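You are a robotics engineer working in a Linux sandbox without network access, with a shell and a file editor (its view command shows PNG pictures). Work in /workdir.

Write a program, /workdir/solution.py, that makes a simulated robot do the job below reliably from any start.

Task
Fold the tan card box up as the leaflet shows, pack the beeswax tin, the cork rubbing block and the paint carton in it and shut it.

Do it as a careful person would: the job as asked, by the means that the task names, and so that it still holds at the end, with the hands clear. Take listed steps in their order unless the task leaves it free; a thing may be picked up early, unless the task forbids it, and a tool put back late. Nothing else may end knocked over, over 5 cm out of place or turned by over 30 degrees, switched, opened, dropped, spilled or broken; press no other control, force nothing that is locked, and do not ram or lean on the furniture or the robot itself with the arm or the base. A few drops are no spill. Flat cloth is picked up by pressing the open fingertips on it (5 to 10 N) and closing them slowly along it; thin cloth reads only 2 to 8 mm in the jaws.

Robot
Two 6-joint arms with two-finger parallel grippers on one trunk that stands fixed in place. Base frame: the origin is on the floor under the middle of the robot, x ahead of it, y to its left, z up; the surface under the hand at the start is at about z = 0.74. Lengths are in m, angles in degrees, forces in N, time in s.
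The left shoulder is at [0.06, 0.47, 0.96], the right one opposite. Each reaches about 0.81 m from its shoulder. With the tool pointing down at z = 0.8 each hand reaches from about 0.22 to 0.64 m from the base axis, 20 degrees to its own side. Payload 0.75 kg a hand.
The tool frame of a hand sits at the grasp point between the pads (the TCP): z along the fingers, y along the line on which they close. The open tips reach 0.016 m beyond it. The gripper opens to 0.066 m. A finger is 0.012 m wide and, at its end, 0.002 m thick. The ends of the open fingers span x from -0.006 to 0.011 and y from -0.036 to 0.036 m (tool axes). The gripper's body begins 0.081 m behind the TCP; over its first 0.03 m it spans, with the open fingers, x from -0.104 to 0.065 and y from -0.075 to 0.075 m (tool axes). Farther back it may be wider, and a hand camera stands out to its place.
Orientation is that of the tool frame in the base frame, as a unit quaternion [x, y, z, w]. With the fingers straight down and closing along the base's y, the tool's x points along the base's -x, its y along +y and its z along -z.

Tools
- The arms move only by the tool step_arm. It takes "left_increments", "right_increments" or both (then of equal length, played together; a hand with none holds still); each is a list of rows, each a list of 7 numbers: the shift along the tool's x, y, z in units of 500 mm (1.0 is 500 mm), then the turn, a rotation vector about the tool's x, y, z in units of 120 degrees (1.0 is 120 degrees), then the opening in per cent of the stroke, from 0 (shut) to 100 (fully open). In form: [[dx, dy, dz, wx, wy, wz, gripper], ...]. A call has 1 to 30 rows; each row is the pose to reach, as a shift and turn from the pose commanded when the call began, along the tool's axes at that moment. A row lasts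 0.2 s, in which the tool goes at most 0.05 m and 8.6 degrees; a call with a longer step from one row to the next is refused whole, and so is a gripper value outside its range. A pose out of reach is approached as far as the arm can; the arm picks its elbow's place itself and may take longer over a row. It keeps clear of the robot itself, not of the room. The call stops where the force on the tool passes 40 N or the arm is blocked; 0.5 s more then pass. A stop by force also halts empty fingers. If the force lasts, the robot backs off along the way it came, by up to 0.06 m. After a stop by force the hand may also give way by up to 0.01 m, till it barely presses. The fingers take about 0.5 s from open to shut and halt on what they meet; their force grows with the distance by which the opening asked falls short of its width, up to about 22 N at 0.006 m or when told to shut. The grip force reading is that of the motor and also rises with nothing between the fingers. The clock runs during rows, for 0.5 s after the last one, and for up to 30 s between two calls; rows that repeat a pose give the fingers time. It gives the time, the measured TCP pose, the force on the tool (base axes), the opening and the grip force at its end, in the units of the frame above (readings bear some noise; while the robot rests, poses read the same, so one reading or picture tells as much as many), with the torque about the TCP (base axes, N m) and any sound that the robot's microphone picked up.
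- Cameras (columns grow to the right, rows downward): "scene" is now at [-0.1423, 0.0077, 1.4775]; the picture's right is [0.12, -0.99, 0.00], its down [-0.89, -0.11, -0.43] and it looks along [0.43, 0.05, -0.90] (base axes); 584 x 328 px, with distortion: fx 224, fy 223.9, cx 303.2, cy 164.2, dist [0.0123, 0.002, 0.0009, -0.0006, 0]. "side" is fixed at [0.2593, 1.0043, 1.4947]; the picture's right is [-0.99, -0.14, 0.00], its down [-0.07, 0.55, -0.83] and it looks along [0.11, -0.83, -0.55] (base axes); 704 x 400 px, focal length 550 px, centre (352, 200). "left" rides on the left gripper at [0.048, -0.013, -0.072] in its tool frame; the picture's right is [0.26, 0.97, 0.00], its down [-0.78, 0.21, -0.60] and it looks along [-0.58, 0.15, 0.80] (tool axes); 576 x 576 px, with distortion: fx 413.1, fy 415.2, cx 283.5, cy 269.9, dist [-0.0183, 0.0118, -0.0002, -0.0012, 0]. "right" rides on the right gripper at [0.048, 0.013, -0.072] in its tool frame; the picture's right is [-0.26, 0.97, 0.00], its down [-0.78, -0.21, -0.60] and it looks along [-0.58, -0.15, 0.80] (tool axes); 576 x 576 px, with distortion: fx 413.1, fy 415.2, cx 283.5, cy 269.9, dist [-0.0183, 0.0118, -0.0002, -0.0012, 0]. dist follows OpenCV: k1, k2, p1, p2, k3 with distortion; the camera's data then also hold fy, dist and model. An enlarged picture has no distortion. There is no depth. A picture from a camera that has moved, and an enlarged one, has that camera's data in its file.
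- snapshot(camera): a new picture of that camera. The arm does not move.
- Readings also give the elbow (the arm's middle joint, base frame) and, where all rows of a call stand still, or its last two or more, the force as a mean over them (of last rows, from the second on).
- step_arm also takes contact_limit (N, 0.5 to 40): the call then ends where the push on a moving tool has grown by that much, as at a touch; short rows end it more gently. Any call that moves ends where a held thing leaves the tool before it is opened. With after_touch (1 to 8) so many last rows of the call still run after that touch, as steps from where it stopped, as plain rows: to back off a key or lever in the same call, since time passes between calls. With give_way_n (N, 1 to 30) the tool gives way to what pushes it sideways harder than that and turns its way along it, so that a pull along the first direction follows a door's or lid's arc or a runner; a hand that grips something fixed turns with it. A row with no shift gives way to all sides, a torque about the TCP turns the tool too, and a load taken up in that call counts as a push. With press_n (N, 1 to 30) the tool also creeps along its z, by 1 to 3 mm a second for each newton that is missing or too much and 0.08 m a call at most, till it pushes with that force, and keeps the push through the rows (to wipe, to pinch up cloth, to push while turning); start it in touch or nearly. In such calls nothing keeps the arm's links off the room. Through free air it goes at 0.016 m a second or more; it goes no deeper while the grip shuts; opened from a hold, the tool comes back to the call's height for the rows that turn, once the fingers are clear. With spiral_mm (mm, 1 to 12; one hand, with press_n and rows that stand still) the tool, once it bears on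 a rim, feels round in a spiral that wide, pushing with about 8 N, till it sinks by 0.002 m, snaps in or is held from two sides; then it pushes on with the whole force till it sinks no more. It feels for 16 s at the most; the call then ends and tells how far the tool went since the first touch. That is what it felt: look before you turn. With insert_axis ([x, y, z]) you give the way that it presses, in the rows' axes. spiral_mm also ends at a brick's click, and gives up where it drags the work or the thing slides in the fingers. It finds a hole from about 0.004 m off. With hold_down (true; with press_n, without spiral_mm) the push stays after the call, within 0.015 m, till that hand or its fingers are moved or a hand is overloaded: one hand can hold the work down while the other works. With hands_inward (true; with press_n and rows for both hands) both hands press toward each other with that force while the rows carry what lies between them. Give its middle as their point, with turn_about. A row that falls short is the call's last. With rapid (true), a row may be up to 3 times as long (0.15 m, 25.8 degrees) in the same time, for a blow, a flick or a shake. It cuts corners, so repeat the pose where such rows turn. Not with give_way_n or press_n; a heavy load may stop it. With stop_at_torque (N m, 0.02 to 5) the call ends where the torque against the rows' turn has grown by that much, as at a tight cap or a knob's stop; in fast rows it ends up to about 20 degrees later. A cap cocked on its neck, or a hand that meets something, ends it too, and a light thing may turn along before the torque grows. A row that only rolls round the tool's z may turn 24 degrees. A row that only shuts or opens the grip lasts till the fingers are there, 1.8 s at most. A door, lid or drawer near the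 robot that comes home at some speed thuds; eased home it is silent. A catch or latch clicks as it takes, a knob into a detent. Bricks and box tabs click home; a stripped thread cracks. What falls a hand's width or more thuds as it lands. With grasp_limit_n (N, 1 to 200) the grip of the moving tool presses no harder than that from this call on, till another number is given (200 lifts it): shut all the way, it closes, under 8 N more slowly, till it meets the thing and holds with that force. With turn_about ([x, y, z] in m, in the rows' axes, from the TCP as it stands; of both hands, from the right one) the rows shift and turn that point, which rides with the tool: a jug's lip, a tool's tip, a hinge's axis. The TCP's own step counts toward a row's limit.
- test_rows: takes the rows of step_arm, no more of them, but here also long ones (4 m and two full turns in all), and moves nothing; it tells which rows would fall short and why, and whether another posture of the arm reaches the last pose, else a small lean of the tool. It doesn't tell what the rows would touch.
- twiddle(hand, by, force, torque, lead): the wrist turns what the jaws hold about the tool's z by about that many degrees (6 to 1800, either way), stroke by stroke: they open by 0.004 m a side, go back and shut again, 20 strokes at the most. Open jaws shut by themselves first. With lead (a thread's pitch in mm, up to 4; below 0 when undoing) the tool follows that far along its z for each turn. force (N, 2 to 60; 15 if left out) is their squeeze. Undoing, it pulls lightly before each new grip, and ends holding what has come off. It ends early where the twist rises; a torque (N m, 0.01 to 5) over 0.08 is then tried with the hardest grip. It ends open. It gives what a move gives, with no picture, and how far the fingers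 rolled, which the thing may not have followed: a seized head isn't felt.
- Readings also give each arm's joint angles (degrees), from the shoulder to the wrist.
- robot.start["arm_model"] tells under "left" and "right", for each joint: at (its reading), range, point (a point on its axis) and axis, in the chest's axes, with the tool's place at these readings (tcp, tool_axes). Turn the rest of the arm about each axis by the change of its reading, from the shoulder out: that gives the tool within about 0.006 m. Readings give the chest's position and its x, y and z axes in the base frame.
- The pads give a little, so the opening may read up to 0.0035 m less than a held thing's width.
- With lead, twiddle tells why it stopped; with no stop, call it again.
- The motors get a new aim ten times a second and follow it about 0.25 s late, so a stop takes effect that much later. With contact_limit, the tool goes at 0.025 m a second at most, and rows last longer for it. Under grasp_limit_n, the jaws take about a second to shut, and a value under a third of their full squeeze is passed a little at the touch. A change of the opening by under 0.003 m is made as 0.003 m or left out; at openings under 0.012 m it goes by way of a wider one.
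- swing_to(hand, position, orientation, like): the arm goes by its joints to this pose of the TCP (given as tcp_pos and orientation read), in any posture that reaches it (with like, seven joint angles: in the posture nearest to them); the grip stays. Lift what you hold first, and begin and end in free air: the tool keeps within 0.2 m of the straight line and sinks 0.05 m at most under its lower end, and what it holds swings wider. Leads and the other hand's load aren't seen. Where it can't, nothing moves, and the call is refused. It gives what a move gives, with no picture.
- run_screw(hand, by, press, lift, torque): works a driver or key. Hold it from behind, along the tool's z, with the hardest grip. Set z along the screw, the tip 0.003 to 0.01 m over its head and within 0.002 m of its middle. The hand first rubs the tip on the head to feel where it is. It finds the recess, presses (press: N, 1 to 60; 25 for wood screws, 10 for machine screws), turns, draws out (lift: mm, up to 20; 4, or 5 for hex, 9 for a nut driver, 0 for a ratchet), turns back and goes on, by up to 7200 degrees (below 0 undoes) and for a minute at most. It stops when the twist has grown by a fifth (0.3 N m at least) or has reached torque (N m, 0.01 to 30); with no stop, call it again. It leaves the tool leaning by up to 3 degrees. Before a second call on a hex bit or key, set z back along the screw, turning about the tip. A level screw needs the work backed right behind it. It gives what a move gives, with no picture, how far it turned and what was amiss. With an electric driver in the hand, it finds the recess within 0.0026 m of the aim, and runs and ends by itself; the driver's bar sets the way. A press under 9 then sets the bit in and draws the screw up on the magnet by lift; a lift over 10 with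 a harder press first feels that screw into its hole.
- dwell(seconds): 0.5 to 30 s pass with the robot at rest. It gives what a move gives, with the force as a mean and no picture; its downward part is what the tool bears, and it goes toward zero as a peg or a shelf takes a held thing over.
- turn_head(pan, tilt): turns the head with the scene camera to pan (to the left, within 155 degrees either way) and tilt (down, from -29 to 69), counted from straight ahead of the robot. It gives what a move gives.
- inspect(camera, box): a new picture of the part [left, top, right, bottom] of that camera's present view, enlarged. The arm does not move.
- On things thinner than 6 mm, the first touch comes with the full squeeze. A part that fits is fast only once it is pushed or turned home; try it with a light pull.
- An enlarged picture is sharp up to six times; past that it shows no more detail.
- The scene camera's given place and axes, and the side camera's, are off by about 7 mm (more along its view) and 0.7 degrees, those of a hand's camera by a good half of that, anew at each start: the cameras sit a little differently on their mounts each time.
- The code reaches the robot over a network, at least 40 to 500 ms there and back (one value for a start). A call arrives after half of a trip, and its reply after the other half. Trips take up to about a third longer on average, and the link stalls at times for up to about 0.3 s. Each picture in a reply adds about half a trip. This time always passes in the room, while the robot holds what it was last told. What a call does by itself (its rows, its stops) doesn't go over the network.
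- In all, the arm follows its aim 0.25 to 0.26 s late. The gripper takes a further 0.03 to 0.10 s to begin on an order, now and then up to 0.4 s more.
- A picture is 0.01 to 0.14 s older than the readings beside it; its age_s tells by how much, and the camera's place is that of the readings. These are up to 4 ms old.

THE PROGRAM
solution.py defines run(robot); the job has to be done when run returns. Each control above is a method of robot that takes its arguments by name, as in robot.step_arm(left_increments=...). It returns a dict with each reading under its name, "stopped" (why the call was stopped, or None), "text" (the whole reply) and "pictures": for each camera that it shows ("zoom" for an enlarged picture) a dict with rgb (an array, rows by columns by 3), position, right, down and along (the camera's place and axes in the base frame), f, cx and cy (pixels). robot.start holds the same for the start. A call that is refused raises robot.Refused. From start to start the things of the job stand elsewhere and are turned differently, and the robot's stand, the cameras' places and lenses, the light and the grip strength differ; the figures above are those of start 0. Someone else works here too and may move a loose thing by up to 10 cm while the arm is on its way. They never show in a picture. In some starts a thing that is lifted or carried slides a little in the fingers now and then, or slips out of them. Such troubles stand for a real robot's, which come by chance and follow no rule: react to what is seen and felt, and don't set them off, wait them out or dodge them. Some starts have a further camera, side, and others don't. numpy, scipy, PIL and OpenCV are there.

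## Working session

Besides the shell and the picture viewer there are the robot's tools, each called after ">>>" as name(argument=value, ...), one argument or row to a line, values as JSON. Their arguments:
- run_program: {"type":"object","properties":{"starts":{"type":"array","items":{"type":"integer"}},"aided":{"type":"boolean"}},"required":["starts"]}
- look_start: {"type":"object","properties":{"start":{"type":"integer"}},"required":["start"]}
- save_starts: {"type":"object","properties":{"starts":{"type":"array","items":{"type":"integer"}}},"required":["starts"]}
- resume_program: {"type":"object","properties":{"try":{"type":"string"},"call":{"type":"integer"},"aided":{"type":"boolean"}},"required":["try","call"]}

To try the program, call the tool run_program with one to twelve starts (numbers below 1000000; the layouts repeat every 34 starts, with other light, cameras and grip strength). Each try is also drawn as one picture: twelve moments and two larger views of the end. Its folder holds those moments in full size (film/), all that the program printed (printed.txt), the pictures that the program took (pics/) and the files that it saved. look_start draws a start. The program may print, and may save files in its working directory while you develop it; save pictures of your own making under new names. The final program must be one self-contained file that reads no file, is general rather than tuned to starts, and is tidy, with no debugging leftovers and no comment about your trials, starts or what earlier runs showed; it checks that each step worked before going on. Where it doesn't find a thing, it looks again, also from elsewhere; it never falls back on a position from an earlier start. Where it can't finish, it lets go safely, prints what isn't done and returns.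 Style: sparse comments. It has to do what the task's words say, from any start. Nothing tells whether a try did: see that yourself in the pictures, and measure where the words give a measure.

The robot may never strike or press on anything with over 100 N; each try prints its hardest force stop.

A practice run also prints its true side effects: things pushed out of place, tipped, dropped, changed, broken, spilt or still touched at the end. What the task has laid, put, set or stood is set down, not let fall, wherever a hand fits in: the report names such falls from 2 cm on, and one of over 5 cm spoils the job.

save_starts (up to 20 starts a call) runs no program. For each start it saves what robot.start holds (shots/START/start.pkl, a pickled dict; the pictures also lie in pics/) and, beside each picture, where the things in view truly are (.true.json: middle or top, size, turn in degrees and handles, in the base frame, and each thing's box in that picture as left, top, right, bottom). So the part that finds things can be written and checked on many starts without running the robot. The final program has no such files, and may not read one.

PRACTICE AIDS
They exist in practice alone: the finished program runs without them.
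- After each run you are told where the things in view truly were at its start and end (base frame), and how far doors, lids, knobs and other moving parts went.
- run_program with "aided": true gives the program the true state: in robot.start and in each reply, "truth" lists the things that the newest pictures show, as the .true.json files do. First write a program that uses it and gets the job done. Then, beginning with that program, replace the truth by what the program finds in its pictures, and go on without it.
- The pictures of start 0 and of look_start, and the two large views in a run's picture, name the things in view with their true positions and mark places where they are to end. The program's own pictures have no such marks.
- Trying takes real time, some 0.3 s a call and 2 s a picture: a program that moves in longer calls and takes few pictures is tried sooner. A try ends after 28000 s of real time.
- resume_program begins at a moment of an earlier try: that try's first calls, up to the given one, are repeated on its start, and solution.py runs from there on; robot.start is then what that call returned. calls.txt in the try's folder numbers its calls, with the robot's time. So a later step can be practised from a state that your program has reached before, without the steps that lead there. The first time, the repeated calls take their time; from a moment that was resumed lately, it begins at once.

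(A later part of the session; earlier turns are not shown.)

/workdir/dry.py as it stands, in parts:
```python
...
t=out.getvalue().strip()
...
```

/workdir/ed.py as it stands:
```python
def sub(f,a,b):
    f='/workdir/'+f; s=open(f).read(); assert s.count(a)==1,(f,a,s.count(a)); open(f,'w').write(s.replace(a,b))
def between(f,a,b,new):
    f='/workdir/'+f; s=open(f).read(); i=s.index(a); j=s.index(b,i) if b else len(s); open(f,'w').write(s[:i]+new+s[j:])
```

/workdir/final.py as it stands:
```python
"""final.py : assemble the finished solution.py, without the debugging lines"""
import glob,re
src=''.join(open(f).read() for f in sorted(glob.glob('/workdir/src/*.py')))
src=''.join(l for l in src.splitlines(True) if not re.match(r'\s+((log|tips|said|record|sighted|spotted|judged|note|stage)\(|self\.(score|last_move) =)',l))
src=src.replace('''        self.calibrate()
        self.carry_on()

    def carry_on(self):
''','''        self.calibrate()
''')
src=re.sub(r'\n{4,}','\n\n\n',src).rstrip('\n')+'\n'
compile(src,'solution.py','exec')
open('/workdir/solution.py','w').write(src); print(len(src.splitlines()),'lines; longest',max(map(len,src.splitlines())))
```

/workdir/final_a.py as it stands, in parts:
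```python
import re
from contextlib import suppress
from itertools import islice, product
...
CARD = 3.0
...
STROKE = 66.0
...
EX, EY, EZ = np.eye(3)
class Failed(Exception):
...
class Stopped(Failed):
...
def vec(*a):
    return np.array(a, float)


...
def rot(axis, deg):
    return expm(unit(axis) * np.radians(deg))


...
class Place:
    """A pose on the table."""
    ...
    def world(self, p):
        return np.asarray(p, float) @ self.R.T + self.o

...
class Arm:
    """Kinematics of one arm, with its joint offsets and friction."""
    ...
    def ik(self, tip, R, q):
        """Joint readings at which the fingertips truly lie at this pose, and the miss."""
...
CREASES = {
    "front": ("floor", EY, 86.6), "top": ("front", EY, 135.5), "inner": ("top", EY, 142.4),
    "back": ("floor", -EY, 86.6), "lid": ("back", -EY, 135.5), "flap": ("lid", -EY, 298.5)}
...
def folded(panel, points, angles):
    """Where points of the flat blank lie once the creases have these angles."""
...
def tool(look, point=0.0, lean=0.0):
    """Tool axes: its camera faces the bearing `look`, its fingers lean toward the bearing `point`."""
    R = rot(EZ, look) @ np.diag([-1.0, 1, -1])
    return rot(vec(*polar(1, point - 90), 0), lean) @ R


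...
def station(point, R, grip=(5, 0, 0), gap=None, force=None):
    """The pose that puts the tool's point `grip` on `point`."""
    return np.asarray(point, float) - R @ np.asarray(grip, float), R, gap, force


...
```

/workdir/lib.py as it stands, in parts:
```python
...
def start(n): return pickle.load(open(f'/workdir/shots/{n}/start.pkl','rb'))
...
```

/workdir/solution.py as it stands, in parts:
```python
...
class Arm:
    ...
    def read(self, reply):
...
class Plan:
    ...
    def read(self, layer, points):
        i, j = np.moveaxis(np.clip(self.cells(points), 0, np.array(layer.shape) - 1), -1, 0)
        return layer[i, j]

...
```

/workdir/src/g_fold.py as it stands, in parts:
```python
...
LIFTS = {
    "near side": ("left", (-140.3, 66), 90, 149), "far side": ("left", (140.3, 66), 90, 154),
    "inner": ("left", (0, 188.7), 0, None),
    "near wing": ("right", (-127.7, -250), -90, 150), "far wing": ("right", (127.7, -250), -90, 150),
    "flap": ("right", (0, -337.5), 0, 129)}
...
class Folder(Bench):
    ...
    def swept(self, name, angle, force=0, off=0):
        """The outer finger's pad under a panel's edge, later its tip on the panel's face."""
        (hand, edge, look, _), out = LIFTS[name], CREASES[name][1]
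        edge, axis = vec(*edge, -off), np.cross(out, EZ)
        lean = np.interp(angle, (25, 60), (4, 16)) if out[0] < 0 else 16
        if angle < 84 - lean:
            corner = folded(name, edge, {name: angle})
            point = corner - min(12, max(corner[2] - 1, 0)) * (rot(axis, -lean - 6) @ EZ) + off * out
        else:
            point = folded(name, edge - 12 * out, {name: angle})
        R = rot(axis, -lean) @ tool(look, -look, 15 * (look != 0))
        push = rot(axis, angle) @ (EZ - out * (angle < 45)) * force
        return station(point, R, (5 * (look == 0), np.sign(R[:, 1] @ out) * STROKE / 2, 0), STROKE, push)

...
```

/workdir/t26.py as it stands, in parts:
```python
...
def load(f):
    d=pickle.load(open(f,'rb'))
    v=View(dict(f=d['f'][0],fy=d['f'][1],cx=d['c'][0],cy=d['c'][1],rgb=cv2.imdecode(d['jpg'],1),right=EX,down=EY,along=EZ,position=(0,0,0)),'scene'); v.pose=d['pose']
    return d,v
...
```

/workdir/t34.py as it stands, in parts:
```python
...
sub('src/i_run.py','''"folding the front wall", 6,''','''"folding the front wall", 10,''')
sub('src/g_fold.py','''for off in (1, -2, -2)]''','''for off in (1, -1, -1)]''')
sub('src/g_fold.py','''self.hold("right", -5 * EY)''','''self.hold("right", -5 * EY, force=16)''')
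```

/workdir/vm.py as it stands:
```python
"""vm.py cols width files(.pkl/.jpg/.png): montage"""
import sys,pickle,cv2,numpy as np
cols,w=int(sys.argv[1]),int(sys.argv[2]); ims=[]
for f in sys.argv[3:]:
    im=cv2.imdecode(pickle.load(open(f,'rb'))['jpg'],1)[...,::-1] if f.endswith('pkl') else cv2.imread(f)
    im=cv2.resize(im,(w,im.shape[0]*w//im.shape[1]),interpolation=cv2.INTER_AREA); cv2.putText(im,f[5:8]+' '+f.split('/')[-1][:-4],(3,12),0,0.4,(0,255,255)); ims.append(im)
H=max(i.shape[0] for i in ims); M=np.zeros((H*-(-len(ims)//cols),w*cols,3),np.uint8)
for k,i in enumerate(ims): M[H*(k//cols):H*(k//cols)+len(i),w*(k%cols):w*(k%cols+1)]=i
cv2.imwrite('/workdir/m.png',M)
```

```bash
cd /workdir; ls -la pics old | head -60; ls runs/003_start4 runs/003_start4/pics | head -40; find . -iname "*leaf*" | head
```

```text
old:
total 60
drwxr-xr-x 2 agent agent  4096 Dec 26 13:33 .
drwxr-xr-x 9 agent agent  4096 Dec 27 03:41 ..
-rw-r--r-- 1 agent agent  4596 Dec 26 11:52 dry_055.py
-rw-r--r-- 1 agent agent 18684 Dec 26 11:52 f_job_055.py
-rw-r--r-- 1 agent agent 11995 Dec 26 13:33 h_pack_grasp.py
-rw-r--r-- 1 agent agent 11837 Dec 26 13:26 h_pack_topdrag.py

pics:
total 8
drwxr-xr-x 2 agent agent 4096 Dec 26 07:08 .
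drwxr-xr-x 9 agent agent 4096 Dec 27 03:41 ..
runs/003_start4:
calls.txt
film
film.png
pics
printed.txt
solution.py

runs/003_start4/pics:
000_left.json
000_left.png
000_right.json
000_right.png
000_scene.json
000_scene.png
000_side.json
000_side.png
001_zoom.json
001_zoom.png
002_zoom.json
002_zoom.png
003_zoom.json
003_zoom.png
004_zoom.json
004_zoom.png
005_zoom.json
005_zoom.png
006_zoom.json
006_zoom.png
007_zoom.json
007_zoom.png
008_zoom.json
008_zoom.png
```

```bash
cd /workdir; python3 vm.py 4 380 runs/003_start4/pics/00[1-8]_zoom.png
```

```text
(no output)
```

View /workdir/m.png

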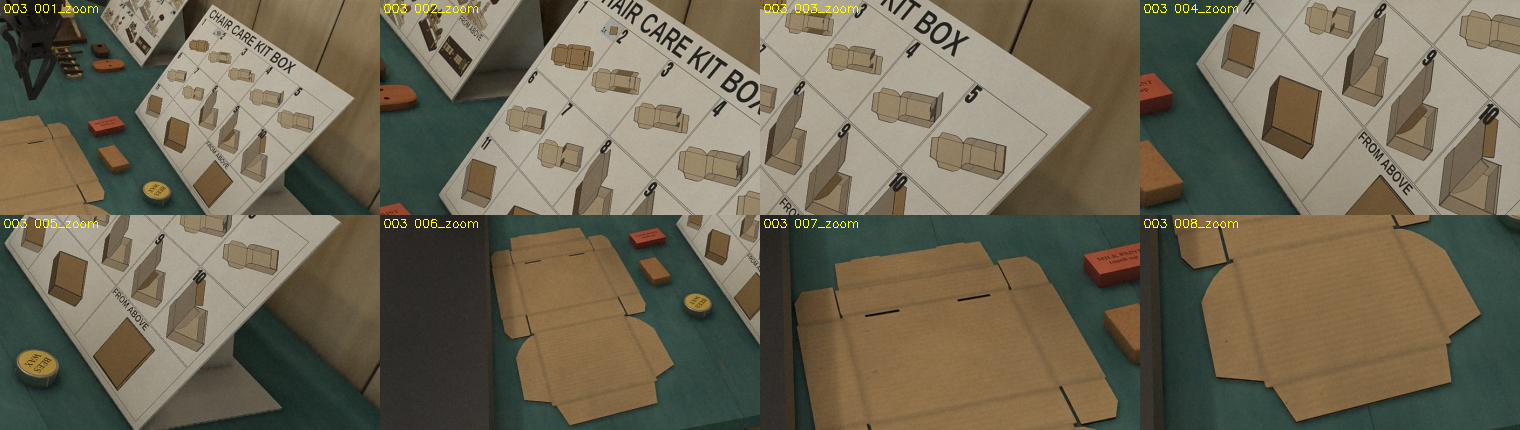

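```bash
cd /workdir; grep -n "Stopped" src/*.py devkit.py dry.py | cut -c1-150; python3 -m pyflakes solution.py 2>&1 | head; python3 - <<'EOF'
import ast,re,collections
s=open('/workdir/solution.py').read(); t=ast.parse(s)
names=collections.Counter(re.findall(r'[A-Za-z_]\w*',s))
for n in ast.walk(t):
    if isinstance(n,(ast.FunctionDef,ast.ClassDef)) and names[n.name]<2: print('unused def',n.name,n.lineno)
    if isinstance(n,ast.FunctionDef):
        st={x.id for x in ast.walk(n) if isinstance(x,ast.Name) and isinstance(x.ctx,ast.Store)}|{a.arg for a in n.args.args}
        ld={x.id for x in ast.walk(n) if isinstance(x,ast.Name) and isinstance(x.ctx,ast.Load)}
        for u in st-ld-{'_','self'}: print('unused local',n.name,u,n.lineno)
at=collections.defaultdict(set)
for n in ast.walk(t):
    if isinstance(n,ast.Attribute): at[n.attr].add(type(n.ctx).__name__)
print([a for a,c in at.items() if c=={'Store'}])
for n in t.body:
    if isinstance(n,ast.Assign):
        for x in ast.walk(n.targets[0]):
            if isinstance(x,ast.Name) and names[x.id]<2: print('unused const',x.id)
EOF
grep -n "#" solution.py
```

```text
src/a_base.py:30:class Stopped(Failed):
src/d_rig.py:78:                raise Stopped(stop[:90])
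python3.13: No module named pyflakes
unused local swept hand 1097
[]
11:# Lengths are in mm. The box frame lies on the table under the middle of the
12:# box's floor: Y points to the front wall, X to the side away from the robot.
14:DECK = 186, 838  # front and top of the robot's own body, with a margin
22:NEAR_REACHES = 8, 5, 3, 2  # pixels within which edges are sought, round by round
215:# Each panel's parent, the way it points on the flat blank, and how far out its crease lies.
576:            # A stop sets the commanded poses of both hands to their measured ones.
1027:# For the panels that are raised off the table: the hand, the point of the edge that it takes,
1028:# the bearing of its camera, and how far the panel is bent so that it springs back to its place.
1190:            # Half rolled already: the outer finger props the front wall while the inner one presses by the ridge.
1276:        # The ramp rears up and tucks the flap in. It sways sideways all the while, so that friction can't jam the flap.
1297:# Where the hands need the table beside the blank: ranges of X and Y in the box frame.
1395:        # The flatter the line of sight, the less it tells of the distance.
```

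```bash
cd /workdir; cat > t35.py <<'EOF'
from ed import sub
sub('src/a_base.py','''class Stopped(Failed):
    pass


''','')
sub('src/a_base.py','import re\n','"""Folds the card box, packs the tin, the cork block and the carton in it, and shuts it."""\nimport re\n')
sub('src/d_rig.py','raise Stopped(stop[:90])','raise Failed(stop.split(";")[0])')
sub('src/g_fold.py','''        (hand, edge, look, _), out = LIFTS[name], CREASES[name][1]
        edge, axis''','''        (_, edge, look, _), out = LIFTS[name], CREASES[name][1]
        edge, axis''')
EOF
python3 t35.py; python3 final.py; diff final_a.py solution.py; cp solution.py final_b.py
```

```text
1713 lines; longest 120
0a1
> """Folds the card box, packs the tin, the cork block and the carton in it, and shuts it."""
30,33d30
< class Stopped(Failed):
<     pass
< 
< 
584c581
<                 raise Stopped(stop[:90])
---
>                 raise Failed(stop.split(";")[0])
1099c1096
<         (hand, edge, look, _), out = LIFTS[name], CREASES[name][1]
---
>         (_, edge, look, _), out = LIFTS[name], CREASES[name][1]
```

>>> run_program(
  starts=[2043,2049,2057,2063,2072],
)

```text
start 2043: the program ran to its end; ended at 1081 s after 580 calls; force stops 0; side effects: none; picture: runs/112_start2043/film.png
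truly, at the start (base frame, m): tan card box middle [0.35, -0.019, 0.741], turned 166.0 degrees; beeswax tin middle [0.542, -0.214, 0.75], turned 15.0 degrees; tan card box inside top [0.349, -0.02, 0.743], turned 166.0 degrees; cork rubbing block middle [0.588, -0.096, 0.75], turned 95.0 degrees; paint carton middle [0.561, 0.052, 0.75], turned 58.0 degrees; tan card box left lid wing middle [0.401, -0.258, 0.741], turned to 0.0 degrees (shut 90.0, open 0.0); tan card box lid middle [0.299, -0.23, 0.741], turned to 0.0 degrees (shut 90.0, open 0.0); tan card box left back ear middle [0.437, -0.153, 0.741], turned to 0.0 degrees (shut 90.0, open 0.0); tan card box lid flap middle [0.275, -0.329, 0.741], turned to 0.0 degrees (shut 90.0, open 0.0); tan card box wall top middle [0.382, 0.117, 0.741], turned to -0.0 degrees (shut 90.0, open 0.0); tan card box front wall middle [0.376, 0.09, 0.741], turned to -0.0 degrees (shut 90.0, open 0.0); tan card box back wall middle [0.324, -0.127, 0.741], turned to -0.0 degrees (shut 90.0, open 0.0); tan card box inner wall middle [0.389, 0.143, 0.741], turned to -0.0 degrees (shut 90.0, open 0.0); tan card box right front ear middle [0.263, 0.118, 0.741], turned to -0.0 degrees (shut 90.0, open 0.0); tan card box right side middle [0.237, 0.008, 0.741], turned to 0.0 degrees (shut 90.0, open 0.0); tan card box right lid wing middle [0.195, -0.208, 0.741], turned to 0.0 degrees (shut 90.0, open 0.0)
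truly, at the end (base frame, m): tan card box middle [0.322, 0.012, 0.741], turned -179.0 degrees; beeswax tin middle [0.277, 0.01, 0.753], turned -64.0 degrees; tan card box inside top [0.322, 0.01, 0.743], turned -179.0 degrees; cork rubbing block middle [0.359, -0.023, 0.753], turned 2.0 degrees; paint carton middle [0.356, 0.039, 0.753], turned -179.0 degrees; tapered walnut key middle [0.532, 0.395, 0.757], turned -90.0 degrees; brass pivot pin middle [0.529, 0.479, 0.756], turned -90.0 degrees; tapered walnut key middle [0.532, 0.353, 0.757], turned -90.0 degrees; walnut treadle bar middle [0.532, 0.437, 0.756], turned -90.0 degrees; pin rest middle [0.532, 0.395, 0.747], turned -90.0 degrees; tapered walnut key middle [0.532, 0.311, 0.757], turned -90.0 degrees; tan card box wall top middle [0.321, 0.095, 0.791], turned to 82.7 degrees (shut 90.0, open 0.0); tan card box front wall middle [0.321, 0.098, 0.766], turned to 89.5 degrees (shut 90.0, open 0.0); tan card box inner wall middle [0.321, 0.091, 0.767], turned to 96.4 degrees (shut 90.0, open 0.0); tan card box lid flap middle [0.321, 0.087, 0.773], turned to 87.9 degrees (shut 90.0, open 0.0); tan card box right front ear middle [0.259, 0.094, 0.766], turned to 89.6 degrees (shut 90.0, open 0.0)
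truly, parts that move: tan card box left lid wing turns from 90 (shut) to 0 (open) degrees: 0 at the start, 0 to 158.6 on the way, 94.3 at the end; tan card box lid turns from 90 (shut) to 0 (open) degrees: 0 at the start, -2 to 91.8 on the way, 91.6 at the end; tan card box left back ear turns from 90 (shut) to 0 (open) degrees: 0 at the start, -22.4 to 152.3 on the way, 90.1 at the end; tan card box lid flap turns from 90 (shut) to 0 (open) degrees: 0 at the start, 0 to 130.2 on the way, 87.9 at the end; tan card box wall top turns from 90 (shut) to 0 (open) degrees: -0 at the start, -0 to 97.4 on the way, 82.7 at the end; tan card box front wall turns from 90 (shut) to 0 (open) degrees: -0 at the start, -0.2 to 90.7 on the way, 89.5 at the end; tan card box back wall turns from 90 (shut) to 0 (open) degrees: -0 at the start, -0.4 to 90.5 on the way, 90.5 at the end; tan card box inner wall turns from 90 (shut) to 0 (open) degrees: -0 at the start, -0 to 110.9 on the way, 96.4 at the end
The box is folded, packed and shut.

start 2049: the program ran to its end; ended at 1065 s after 512 calls; force stops 0; side effects: none; picture: runs/112_start2049/film.png
truly, at the start (base frame, m): tan card box middle [0.294, 0.06, 0.741], turned -167.0 degrees; beeswax tin middle [0.588, -0.172, 0.75], turned -162.0 degrees; tan card box inside top [0.295, 0.058, 0.743], turned -167.0 degrees; cork rubbing block middle [0.576, 0.127, 0.75], turned 93.0 degrees; paint carton middle [0.467, 0.292, 0.75], turned -164.0 degrees; tan card box left front ear middle [0.382, 0.195, 0.741], turned to -0.0 degrees (shut 90.0, open 0.0); tan card box wall top middle [0.263, 0.195, 0.741], turned to -0.0 degrees (shut 90.0, open 0.0); tan card box inner wall middle [0.257, 0.222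, 0.741], turned to -0.0 degrees (shut 90.0, open 0.0); tan card box front wall middle [0.27, 0.168, 0.741], turned to -0.0 degrees (shut 90.0, open 0.0); tan card box back wall middle [0.319, -0.049, 0.741], turned to -0.0 degrees (shut 90.0, open 0.0); tan card box right back ear middle [0.206, -0.074, 0.741], turned to 0.0 degrees (shut 90.0, open 0.0); tan card box lid middle [0.343, -0.152, 0.741], turned to 0.0 degrees (shut 90.0, open 0.0); tan card box right lid wing middle [0.241, -0.179, 0.741], turned to 0.0 degrees (shut 90.0, open 0.0); tan card box left side middle [0.408, 0.086, 0.741], turned to 0.0 degrees (shut 90.0, open 0.0); tan card box right side middle [0.181, 0.034, 0.741], turned to 0.0 degrees (shut 90.0, open 0.0); tan card box left back ear middle [0.432, -0.022, 0.741], turned to 0.0 degrees (shut 90.0, open 0.0)
truly, at the end (base frame, m): tan card box middle [0.324, 0.009, 0.741], turned 180.0 degrees; beeswax tin middle [0.281, 0.01, 0.753], turned 161.0 degrees; tan card box inside top [0.324, 0.008, 0.743], turned 180.0 degrees; cork rubbing block middle [0.361, -0.024, 0.753], turned 180.0 degrees; paint carton middle [0.362, 0.035, 0.753], turned 180.0 degrees; tapered walnut key middle [0.532, 0.411, 0.757], turned -90.0 degrees; tapered walnut key middle [0.532, 0.453, 0.757], turned -90.0 degrees; tapered walnut key middle [0.532, 0.495, 0.757], turned -90.0 degrees; pin rest middle [0.532, 0.495, 0.747], turned -90.0 degrees; walnut treadle bar middle [0.532, 0.537, 0.756], turned -90.0 degrees; tan card box wall top middle [0.325, 0.093, 0.791], turned to 83.6 degrees (shut 90.0, open 0.0); tan card box front wall middle [0.325, 0.096, 0.766], turned to 89.4 degrees (shut 90.0, open 0.0); tan card box inner wall middle [0.325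, 0.089, 0.767], turned to 95.5 degrees (shut 90.0, open 0.0); tan card box lid flap middle [0.325, 0.085, 0.773], turned to 87.7 degrees (shut 90.0, open 0.0); tan card box right front ear middle [0.262, 0.093, 0.766], turned to 89.6 degrees (shut 90.0, open 0.0); tan card box left front ear middle [0.387, 0.092, 0.766], turned to 89.6 degrees (shut 90.0, open 0.0)
truly, parts that move: tan card box left front ear turns from 90 (shut) to 0 (open) degrees: -0 at the start, -31.4 to 145.8 on the way, 89.6 at the end; tan card box wall top turns from 90 (shut) to 0 (open) degrees: -0 at the start, -0 to 97.5 on the way, 83.6 at the end; tan card box inner wall turns from 90 (shut) to 0 (open) degrees: -0 at the start, -0 to 111.1 on the way, 95.5 at the end; tan card box front wall turns from 90 (shut) to 0 (open) degrees: -0 at the start, -0.2 to 90.6 on the way, 89.4 at the end; tan card box back wall turns from 90 (shut) to 0 (open) degrees: -0 at the start, -0.3 to 90.6 on the way, 90.5 at the end; tan card box right back ear turns from 90 (shut) to 0 (open) degrees: 0 at the start, -30.7 to 149.2 on the way, 92.6 at the end; tan card box lid turns from 90 (shut) to 0 (open) degrees: 0 at the start, -3.8 to 91.8 on the way, 91.8 at the end; tan card box right lid wing turns from 90 (shut) to 0 (open) degrees: 0 at the start, 0 to 149.2 on the way, 88.8 at the end
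Trouble in lifting the far wing: the right hand can't reach [ 477. -221.  755.]
The box is folded, packed and shut.

start 2057: the program ran to its end; ended at 1050 s after 555 calls; force stops 0; side effects: none; picture: runs/112_start2057/film.png
truly, at the start (base frame, m): tan card box middle [0.343, 0.082, 0.741], turned 166.0 degrees; beeswax tin middle [0.568, 0.099, 0.75], turned -76.0 degrees; tan card box inside top [0.343, 0.081, 0.743], turned 166.0 degrees; cork rubbing block middle [0.527, -0.024, 0.75], turned 134.0 degrees; paint carton middle [0.572, 0.252, 0.75], turned -176.0 degrees; tan card box back wall middle [0.316, -0.026, 0.741], turned to -0.0 degrees (shut 90.0, open 0.0); tan card box lid middle [0.289, -0.128, 0.741], turned to 0.0 degrees (shut 90.0, open 0.0); tan card box left back ear middle [0.428, -0.054, 0.741], turned to 0.0 degrees (shut 90.0, open 0.0); tan card box left lid wing middle [0.391, -0.158, 0.741], turned to 0.0 degrees (shut 90.0, open 0.0); tan card box inner wall middle [0.385, 0.243, 0.741], turned to -0.0 degrees (shut 90.0, open 0.0); tan card box wall top middle [0.378, 0.217, 0.741], turned to -0.0 degrees (shut 90.0, open 0.0); tapered walnut key middle [0.532, 0.411, 0.757], turned -90.0 degrees; tan card box lid flap middle [0.264, -0.226, 0.741], turned to 0.0 degrees (shut 90.0, open 0.0); tan card box front wall middle [0.371, 0.19, 0.741], turned to -0.0 degrees (shut 90.0, open 0.0); tan card box left side middle [0.456, 0.053, 0.741], turned to 0.0 degrees (shut 90.0, open 0.0); tan card box left front ear middle [0.484, 0.162, 0.741], turned to -0.0 degrees (shut 90.0, open 0.0)
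truly, at the end (base frame, m): tan card box middle [0.326, 0.012, 0.741], turned 179.0 degrees; beeswax tin middle [0.282, 0.013, 0.753], turned -34.0 degrees; tan card box inside top [0.326, 0.01, 0.743], turned 179.0 degrees; cork rubbing block middle [0.362, -0.022, 0.753], turned -179.0 degrees; paint carton middle [0.363, 0.038, 0.753], turned 180.0 degrees; tapered walnut key middle [0.532, 0.411, 0.757], turned -90.0 degrees; tapered walnut key middle [0.532, 0.453, 0.757], turned -90.0 degrees; tapered walnut key middle [0.532, 0.495, 0.757], turned -90.0 degrees; pin rest middle [0.532, 0.495, 0.747], turned -90.0 degrees; walnut treadle bar middle [0.532, 0.537, 0.756], turned -90.0 degrees; tan card box wall top middle [0.327, 0.095, 0.791], turned to 84.3 degrees (shut 90.0, open 0.0); tan card box front wall middle [0.327, 0.099, 0.766], turned to 89.4 degrees (shut 90.0, open 0.0); tan card box inner wall middle [0.327, 0.092, 0.767], turned to 94.8 degrees (shut 90.0, open 0.0); tan card box lid flap middle [0.327, 0.087, 0.773], turned to 87.9 degrees (shut 90.0, open 0.0); tan card box right front ear middle [0.265, 0.096, 0.766], turned to 89.6 degrees (shut 90.0, open 0.0); tan card box left front ear middle [0.39, 0.095, 0.766], turned to 89.6 degrees (shut 90.0, open 0.0)
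truly, parts that move: tan card box back wall turns from 90 (shut) to 0 (open) degrees: -0 at the start, -0.2 to 90.5 on the way, 90.5 at the end; tan card box lid turns from 90 (shut) to 0 (open) degrees: 0 at the start, -2.7 to 91.8 on the way, 91.6 at the end; tan card box left back ear turns from 90 (shut) to 0 (open) degrees: 0 at the start, -28.9 to 148 on the way, 90 at the end; tan card box left lid wing turns from 90 (shut) to 0 (open) degrees: 0 at the start, 0 to 162.1 on the way, 96.6 at the end; tan card box inner wall turns from 90 (shut) to 0 (open) degrees: -0 at the start, -0 to 101.6 on the way, 94.8 at the end; tan card box wall top turns from 90 (shut) to 0 (open) degrees: -0 at the start, -0 to 97.9 on the way, 84.3 at the end; tan card box lid flap turns from 90 (shut) to 0 (open) degrees: 0 at the start, 0 to 134.7 on the way, 87.9 at the end; tan card box front wall turns from 90 (shut) to 0 (open) degrees: -0 at the start, -0.2 to 90.6 on the way, 89.4 at the end
The box is folded, packed and shut.

start 2063: the program ran to its end; ended at 1132 s after 536 calls; force stops 0; side effects: none; picture: runs/112_start2063/film.png
truly, at the start (base frame, m): tan card box middle [0.345, 0.069, 0.741], turned -179.0 degrees; beeswax tin middle [0.532, -0.18, 0.75], turned 95.0 degrees; tan card box inside top [0.345, 0.068, 0.743], turned -179.0 degrees; cork rubbing block middle [0.548, -0.041, 0.75], turned 154.0 degrees; paint carton middle [0.565, 0.154, 0.75], turned -74.0 degrees; tan card box lid middle [0.347, -0.148, 0.741], turned to 0.0 degrees (shut 90.0, open 0.0); tan card box left lid wing middle [0.453, -0.15, 0.741], turned to 0.0 degrees (shut 90.0, open 0.0); tan card box lid flap middle [0.348, -0.249, 0.741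], turned to 0.0 degrees (shut 90.0, open 0.0); tan card box back wall middle [0.346, -0.042, 0.741], turned to -0.0 degrees (shut 90.0, open 0.0); tan card box right lid wing middle [0.241, -0.152, 0.741], turned to 0.0 degrees (shut 90.0, open 0.0); tan card box left back ear middle [0.462, -0.04, 0.741], turned to 0.0 degrees (shut 90.0, open 0.0); tan card box front wall middle [0.344, 0.181, 0.741], turned to -0.0 degrees (shut 90.0, open 0.0); tan card box wall top middle [0.343, 0.209, 0.741], turned to -0.0 degrees (shut 90.0, open 0.0); tan card box inner wall middle [0.343, 0.236, 0.741], turned to -0.0 degrees (shut 90.0, open 0.0); tan card box right front ear middle [0.228, 0.181, 0.741], turned to -0.0 degrees (shut 90.0, open 0.0); tan card box right side middle [0.229, 0.068, 0.741], turned to 0.0 degrees (shut 90.0, open 0.0)
truly, at the end (base frame, m): tan card box middle [0.33, 0.009, 0.741], turned 180.0 degrees; beeswax tin middle [0.285, 0.008, 0.753], turned 36.0 degrees; tan card box inside top [0.33, 0.008, 0.743], turned 180.0 degrees; cork rubbing block middle [0.367, -0.023, 0.753], turned 179.0 degrees; paint carton middle [0.369, 0.036, 0.753], turned 0.0 degrees; tapered walnut key middle [0.532, 0.403, 0.757], turned -90.0 degrees; tapered walnut key middle [0.532, 0.361, 0.757], turned -90.0 degrees; tapered walnut key middle [0.532, 0.445, 0.757], turned -90.0 degrees; pin rest middle [0.532, 0.445, 0.747], turned -90.0 degrees; walnut treadle bar middle [0.532, 0.487, 0.756], turned -90.0 degrees; brass pivot pin middle [0.529, 0.529, 0.756], turned -90.0 degrees; tan card box wall top middle [0.33, 0.093, 0.791], turned to 83.4 degrees (shut 90.0, open 0.0); tan card box front wall middle [0.33, 0.096, 0.766], turned to 89.4 degrees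 (shut 90.0, open 0.0); tan card box inner wall middle [0.33, 0.089, 0.767], turned to 95.7 degrees (shut 90.0, open 0.0); tan card box lid flap middle [0.33, 0.085, 0.774], turned to 87.9 degrees (shut 90.0, open 0.0); tan card box right front ear middle [0.268, 0.093, 0.766], turned to 89.6 degrees (shut 90.0, open 0.0)
truly, parts that move: tan card box lid turns from 90 (shut) to 0 (open) degrees: 0 at the start, -0.3 to 91.8 on the way, 91.6 at the end; tan card box left lid wing turns from 90 (shut) to 0 (open) degrees: 0 at the start, 0 to 158.6 on the way, 94.4 at the end; tan card box lid flap turns from 90 (shut) to 0 (open) degrees: 0 at the start, 0 to 126.6 on the way, 87.9 at the end; tan card box back wall turns from 90 (shut) to 0 (open) degrees: -0 at the start, -0.6 to 90.5 on the way, 90.5 at the end; tan card box right lid wing turns from 90 (shut) to 0 (open) degrees: 0 at the start, 0 to 149.5 on the way, 89 at the end; tan card box left back ear turns from 90 (shut) to 0 (open) degrees: 0 at the start, -27.9 to 145.2 on the way, 90 at the end; tan card box front wall turns from 90 (shut) to 0 (open) degrees: -0 at the start, -0.2 to 90.6 on the way, 89.4 at the end; tan card box wall top turns from 90 (shut) to 0 (open) degrees: -0 at the start, -0 to 97.4 on the way, 83.4 at the end
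The box is folded, packed and shut.

start 2072: the program ran to its end; ended at 1088 s after 551 calls; force stops 0; side effects: none; picture: runs/112_start2072/film.png
truly, at the start (base frame, m): tan card box middle [0.325, -0.054, 0.741], turned 156.0 degrees; beeswax tin middle [0.534, -0.142, 0.75], turned -3.0 degrees; tan card box inside top [0.324, -0.055, 0.743], turned 156.0 degrees; cork rubbing block middle [0.589, 0.04, 0.75], turned 92.0 degrees; paint carton middle [0.597, 0.177, 0.75], turned 13.0 degrees; tan card box left back ear middle [0.386, -0.202, 0.741], turned to 0.0 degrees (shut 90.0, open 0.0); tan card box back wall middle [0.28, -0.155, 0.741], turned to -0.0 degrees (shut 90.0, open 0.0); tan card box left side middle [0.431, -0.101, 0.741], turned to 0.0 degrees (shut 90.0, open 0.0); tan card box left lid wing middle [0.332, -0.298, 0.741], turned to 0.0 degrees (shut 90.0, open 0.0); tan card box lid middle [0.237, -0.252, 0.741], turned to -0.0 degrees (shut 90.0, open 0.0); tan card box right front ear middle [0.264, 0.096, 0.741], turned to -0.0 degrees (shut 90.0, open 0.0); tan card box inner wall middle [0.392, 0.099, 0.741], turned to -0.0 degrees (shut 90.0, open 0.0); tan card box wall top middle [0.381, 0.074, 0.741], turned to -0.0 degrees (shut 90.0, open 0.0); tan card box front wall middle [0.37, 0.048, 0.741], turned to -0.0 degrees (shut 90.0, open 0.0); tan card box left front ear middle [0.476, 0.002, 0.741], turned to -0.0 degrees (shut 90.0, open 0.0); tan card box right back ear middle [0.174, -0.108, 0.741], turned to 0.0 degrees (shut 90.0, open 0.0)
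truly, at the end (base frame, m): tan card box middle [0.332, 0.008, 0.741], turned -180.0 degrees; beeswax tin middle [0.29, 0.007, 0.753], turned -42.0 degrees; tan card box inside top [0.332, 0.007, 0.743], turned -180.0 degrees; cork rubbing block middle [0.365, -0.027, 0.753], turned -180.0 degrees; paint carton middle [0.366, 0.034, 0.753], turned 0.0 degrees; tapered walnut key middle [0.532, 0.411, 0.757], turned -90.0 degrees; tapered walnut key middle [0.532, 0.453, 0.757], turned -90.0 degrees; tapered walnut key middle [0.532, 0.495, 0.757], turned -90.0 degrees; pin rest middle [0.532, 0.495, 0.747], turned -90.0 degrees; walnut treadle bar middle [0.532, 0.537, 0.756], turned -90.0 degrees; brass pivot pin middle [0.529, 0.579, 0.756], turned -90.0 degrees; tan card box wall top middle [0.331, 0.092, 0.791], turned to 83.2 degrees (shut 90.0, open 0.0); tan card box front wall middle [0.331, 0.095, 0.766], turned to 89.5 degrees (shut 90.0, open 0.0); tan card box inner wall middle [0.331, 0.088, 0.767], turned to 95.9 degrees (shut 90.0, open 0.0); tan card box lid flap middle [0.331, 0.084, 0.774], turned to 88.0 degrees (shut 90.0, open 0.0); tan card box right front ear middle [0.269, 0.091, 0.766], turned to 89.6 degrees (shut 90.0, open 0.0)
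truly, parts that move: tan card box left back ear turns from 90 (shut) to 0 (open) degrees: 0 at the start, -30.4 to 151.5 on the way, 90 at the end; tan card box back wall turns from 90 (shut) to 0 (open) degrees: -0 at the start, -0.3 to 90.5 on the way, 90.5 at the end; tan card box left side turns from 90 (shut) to 0 (open) degrees: 0 at the start, 0 to 147.4 on the way, 89.5 at the end; tan card box left lid wing turns from 90 (shut) to 0 (open) degrees: 0 at the start, 0 to 157.6 on the way, 93.7 at the end; tan card box lid turns from 90 (shut) to 0 (open) degrees: -0 at the start, -2 to 91.8 on the way, 91.5 at the end; tan card box right front ear turns from 90 (shut) to 0 (open) degrees: -0 at the start, -43.1 to 145.7 on the way, 89.6 at the end; tan card box inner wall turns from 90 (shut) to 0 (open) degrees: -0 at the start, -0 to 111.5 on the way, 95.9 at the end; tan card box wall top turns from 90 (shut) to 0 (open) degrees: -0 at the start, -0 to 97.8 on the way, 83.2 at the end
The box is folded, packed and shut.
```

```bash
cd /workdir; python3 vm.py 3 520 $(for d in runs/112_*; do ls $d/pics/*zoom.png | tail -1; done); head -c 600 runs/112_start2049/calls.txt; ls runs/112_start2049/pics/*.png | wc -l; ls runs/112_start2049/pics/*.png | xargs -n1 basename | tr '\n' ' '
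```

```text
1 2.7 s step_arm
2 3.6 s swing_to
3 4.5 s swing_to
4 5.8 s turn_head
5 6.0 s snapshot
6 6.2 s inspect
7 7.2 s inspect
8 9.4 s step_arm
9 9.6 s snapshot
10 12.7 s step_arm
11 12.8 s snapshot
12 17.7 s step_arm
13 17.9 s snapshot
14 20.1 s step_arm
15 20.3 s snapshot
16 25.9 s step_arm
17 26.0 s snapshot
18 29.7 s step_arm
19 29.8 s snapshot
20 32.7 s step_arm
21 35.2 s step_arm
22 35.4 s snapshot
23 38.8 s step_arm
24 38.9 s snapshot
25 43.8 s step_arm
26 44.0 s snapshot
27 46.3 s step_arm
28 46.4 s snapshot
29 51.7 s step_arm
30 51.9 s snapshot
31 55.6 s step_arm
32 55.7 s snapshot
33 59.4 s s97
000_left.png 000_right.png 000_scene.png 000_side.png 006_scene.png 007_zoom.png 008_zoom.png 010_left.png 013_left.png 016_left.png 018_left.png 021_left.png 023_left.png 027_right.png 030_right.png 033_right.png 035_right.png 038_right.png 040_right.png 043_zoom.png 044_zoom.png 045_zoom.png 056_zoom.png 063_zoom.png 064_zoom.png 075_zoom.png 082_zoom.png 085_left.png 099_zoom.png 105_zoom.png 122_zoom.png 123_zoom.png 133_zoom.png 139_zoom.png 142_left.png 155_zoom.png 160_zoom.png 181_zoom.png 187_zoom.png 190_left.png 200_zoom.png 206_zoom.png 209_left.png 220_zoom.png 225_zoom.png 235_zoom.png 241_zoom.png 253_zoom.png 257_left.png 268_zoom.png 273_zoom.png 289_zoom.png 297_zoom.png 302_zoom.png 305_right.png 314_zoom.png 320_zoom.png 323_right.png 334_zoom.png 337_right.png 348_zoom.png 353_zoom.png 365_zoom.png 368_right.png 375_zoom.png 376_zoom.png 379_right.png 390_zoom.png 395_zoom.png 409_zoom.png 412_right.png 423_zoom.png 428_zoom.png 440_zoom.png 449_zoom.png 454_zoom.png 455_zoom.png 458_left.png 467_zoom.png 473_zoom.png 474_zoom.png 477_right.png 484_zoom.png 485_zoom.png 488_right.png 498_zoom.png 506_zoom.png 507_zoom.png 510_left.png 517_zoom.png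 518_zoom.png 521_left.png 528_zoom.png 534_zoom.png 535_zoom.png 538_left.png 567_zoom.png 
```

View /workdir/m.png

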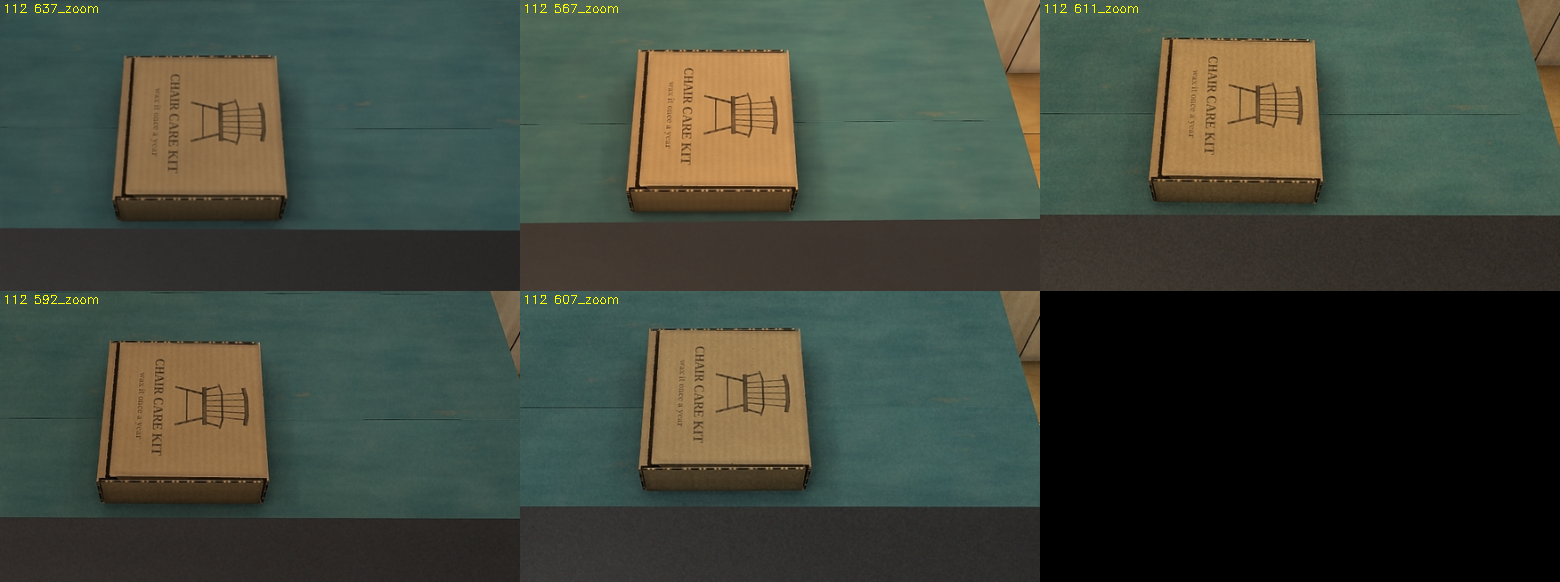

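```bash
cd /workdir; p=runs/112_start2049/pics; python3 vm.py 3 500 $p/365_zoom.png $p/375_zoom.png $p/390_zoom.png $p/368_right.png $p/379_right.png $p/337_right.png; sed -n '328,352p' runs/112_start2049/calls.txt | tr '\n' ';'
```

```text
328 696.3 s inspect;329 696.6 s inspect;330 700.9 s step_arm;331 702.4 s step_arm;332 702.6 s snapshot;333 704.0 s step_arm;334 705.3 s step_arm;335 706.1 s step_arm;336 708.0 s step_arm;337 711.0 s step_arm;338 717.7 s dwell;339 719.6 s step_arm;340 720.9 s step_arm;341 725.3 s step_arm;342 725.5 s inspect;343 729.9 s step_arm;344 731.8 s step_arm;345 733.0 s step_arm;346 733.9 s step_arm;347 734.1 s inspect;348 738.3 s step_arm;349 739.8 s step_arm;350 740.9 s step_arm;351 744.8 s step_arm;352 746.4 s dwell;
```

View /workdir/m.png

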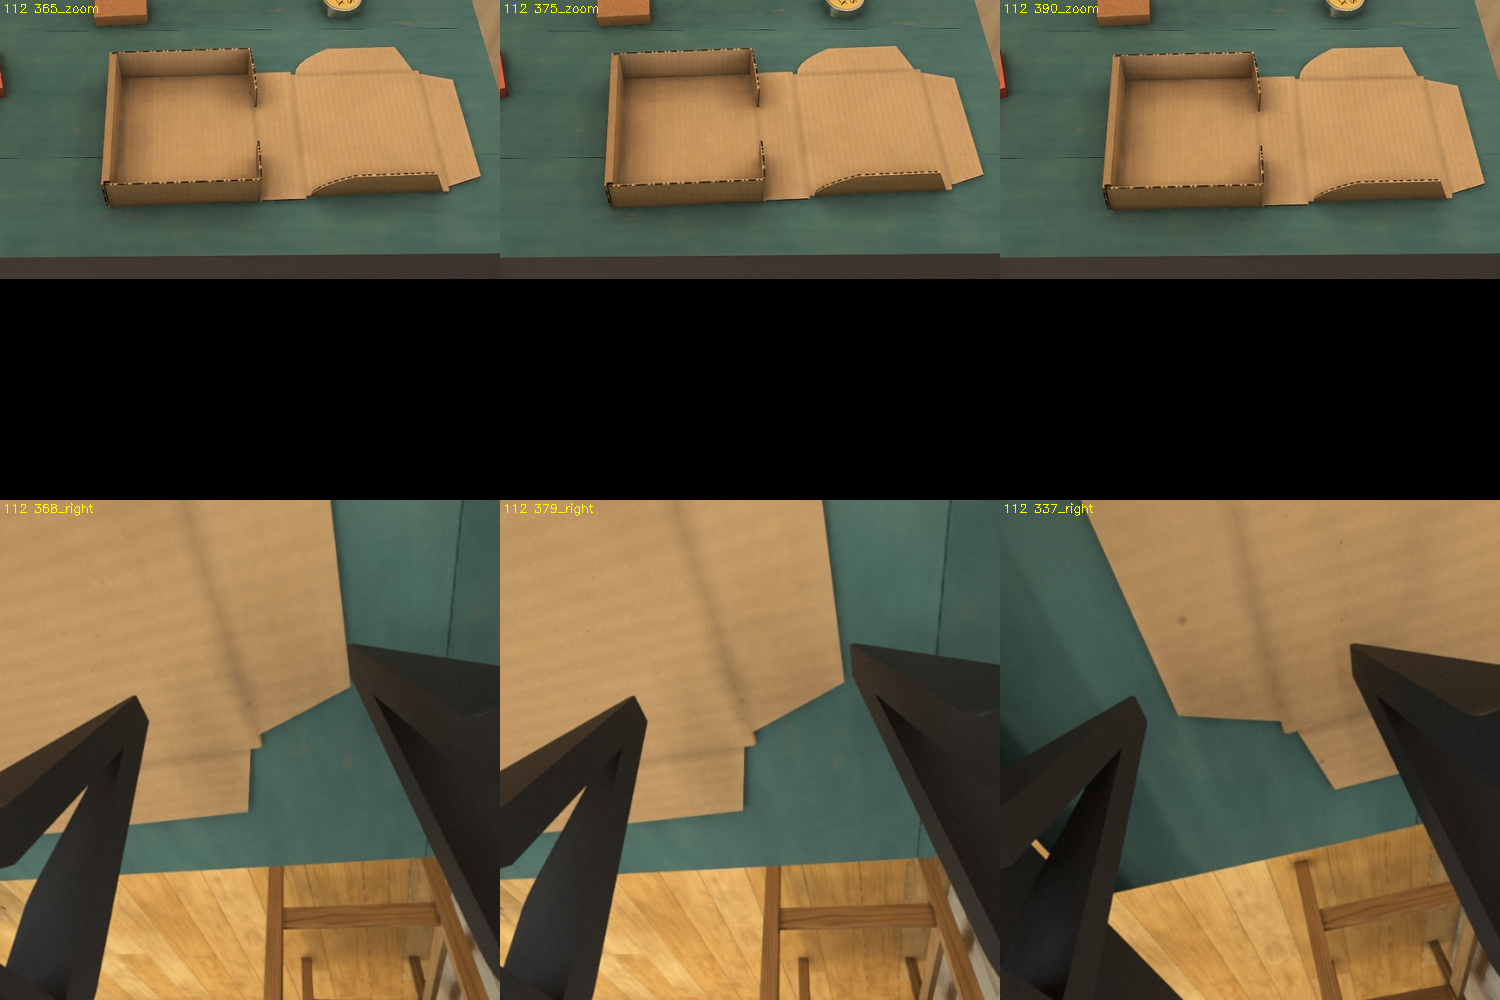

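```bash
cd /workdir; cat > t36.py <<'EOF'
import pickle, numpy as np, importlib.util, itertools
spec=importlib.util.spec_from_file_location('s','/workdir/final_b.py'); s=importlib.util.module_from_spec(spec); spec.loader.exec_module(s)
from numpy import degrees as D
st=pickle.load(open('shots/9/start.pkl','rb'))
globals().update(vars(s))
arm=Arm('right',st); print(D(arm.range).round().tolist())
panel='far wing'
(hand, edge, look, _), out = LIFTS[panel], CREASES[panel][1]
upright=tool(-abs(look)); edge, half = vec(*edge, 0), vec(0, np.sign(upright[:, 1] @ out) / 2, 0)
def leaned(by): return rot(np.cross(out, EZ), by) @ upright
for box in (Place(379,45,0),Place(385,30,0),Place(379,45,-5),Place(379,45,5)):
  for width in (50,46,40):
    foot=edge+3*out-STROKE*out+2*EZ; chord=width*out
    def lifted(a, wider, lift=0):
        span = folded(panel, edge, {panel: a}) - edge + chord - CARD * EZ
        gap, lean = np.linalg.norm(span), np.degrees(np.arctan2(span[2], span @ out))
        point = foot + lift * EZ - 6 * out * (1 if lift else min(a / 20, 1))
        return station(point, leaned(lean), 5 * EX - gap * half), lean
    q=arm.home
    for a in (0,20,40):
        (t,R,_,_),lean=lifted(a,0)
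        q,m=arm.ik(box.world(t),box.R@R,q)
    print(box.x,box.y,box.yaw,width,box.world(t).round(),round(lean),D(q).round(),round(m,1))
EOF
python3 t36.py
```

```text
[[-175.0, 175.0], [-104.0, 70.0], [11.0, 178.0], [-175.0, 175.0], [-105.0, 126.0], [-175.0, 175.0]]
379 45 0 50 [ 458. -210.  754.] 30 [ 42.  32. 111. -55.  23. 173.] 27.4
379 45 0 46 [ 456. -210.  754.] 32 [ 43.  32. 113. -65.  23. 173.] 63.2
379 45 0 40 [ 453. -210.  754.] 37 [ 44.  33. 115. -81.  25. 173.] 124.6
385 30 0 50 [ 464. -225.  754.] 30 [ 39.  32. 112. -57.  22. 173.] 25.8
385 30 0 46 [ 462. -225.  754.] 32 [ 40.  32. 114. -67.  22. 173.] 64.3
385 30 0 40 [ 459. -225.  754.] 37 [ 42.  32. 117. -84.  24. 173.] 129.9
379 45 -5 50 [ 436. -216.  754.] 30 [ 44.  31. 114. -58.  26. 173.] 60.4
379 45 -5 46 [ 434. -216.  754.] 32 [ 45.  31. 116. -66.  27. 173.] 91.1
379 45 -5 40 [ 431. -216.  754.] 37 [ 48.  31. 118. -79.  29. 173.] 141.7
379 45 5 50 [ 480. -202.  754.] 30 [ 39.  34. 107. -50.  21. 169.] 0.0
379 45 5 46 [ 478. -202.  754.] 32 [ 40.  34. 109. -61.  20. 173.] 27.8
379 45 5 40 [ 475. -203.  754.] 37 [ 42.  34. 112. -82.  21. 173.] 102.4
```

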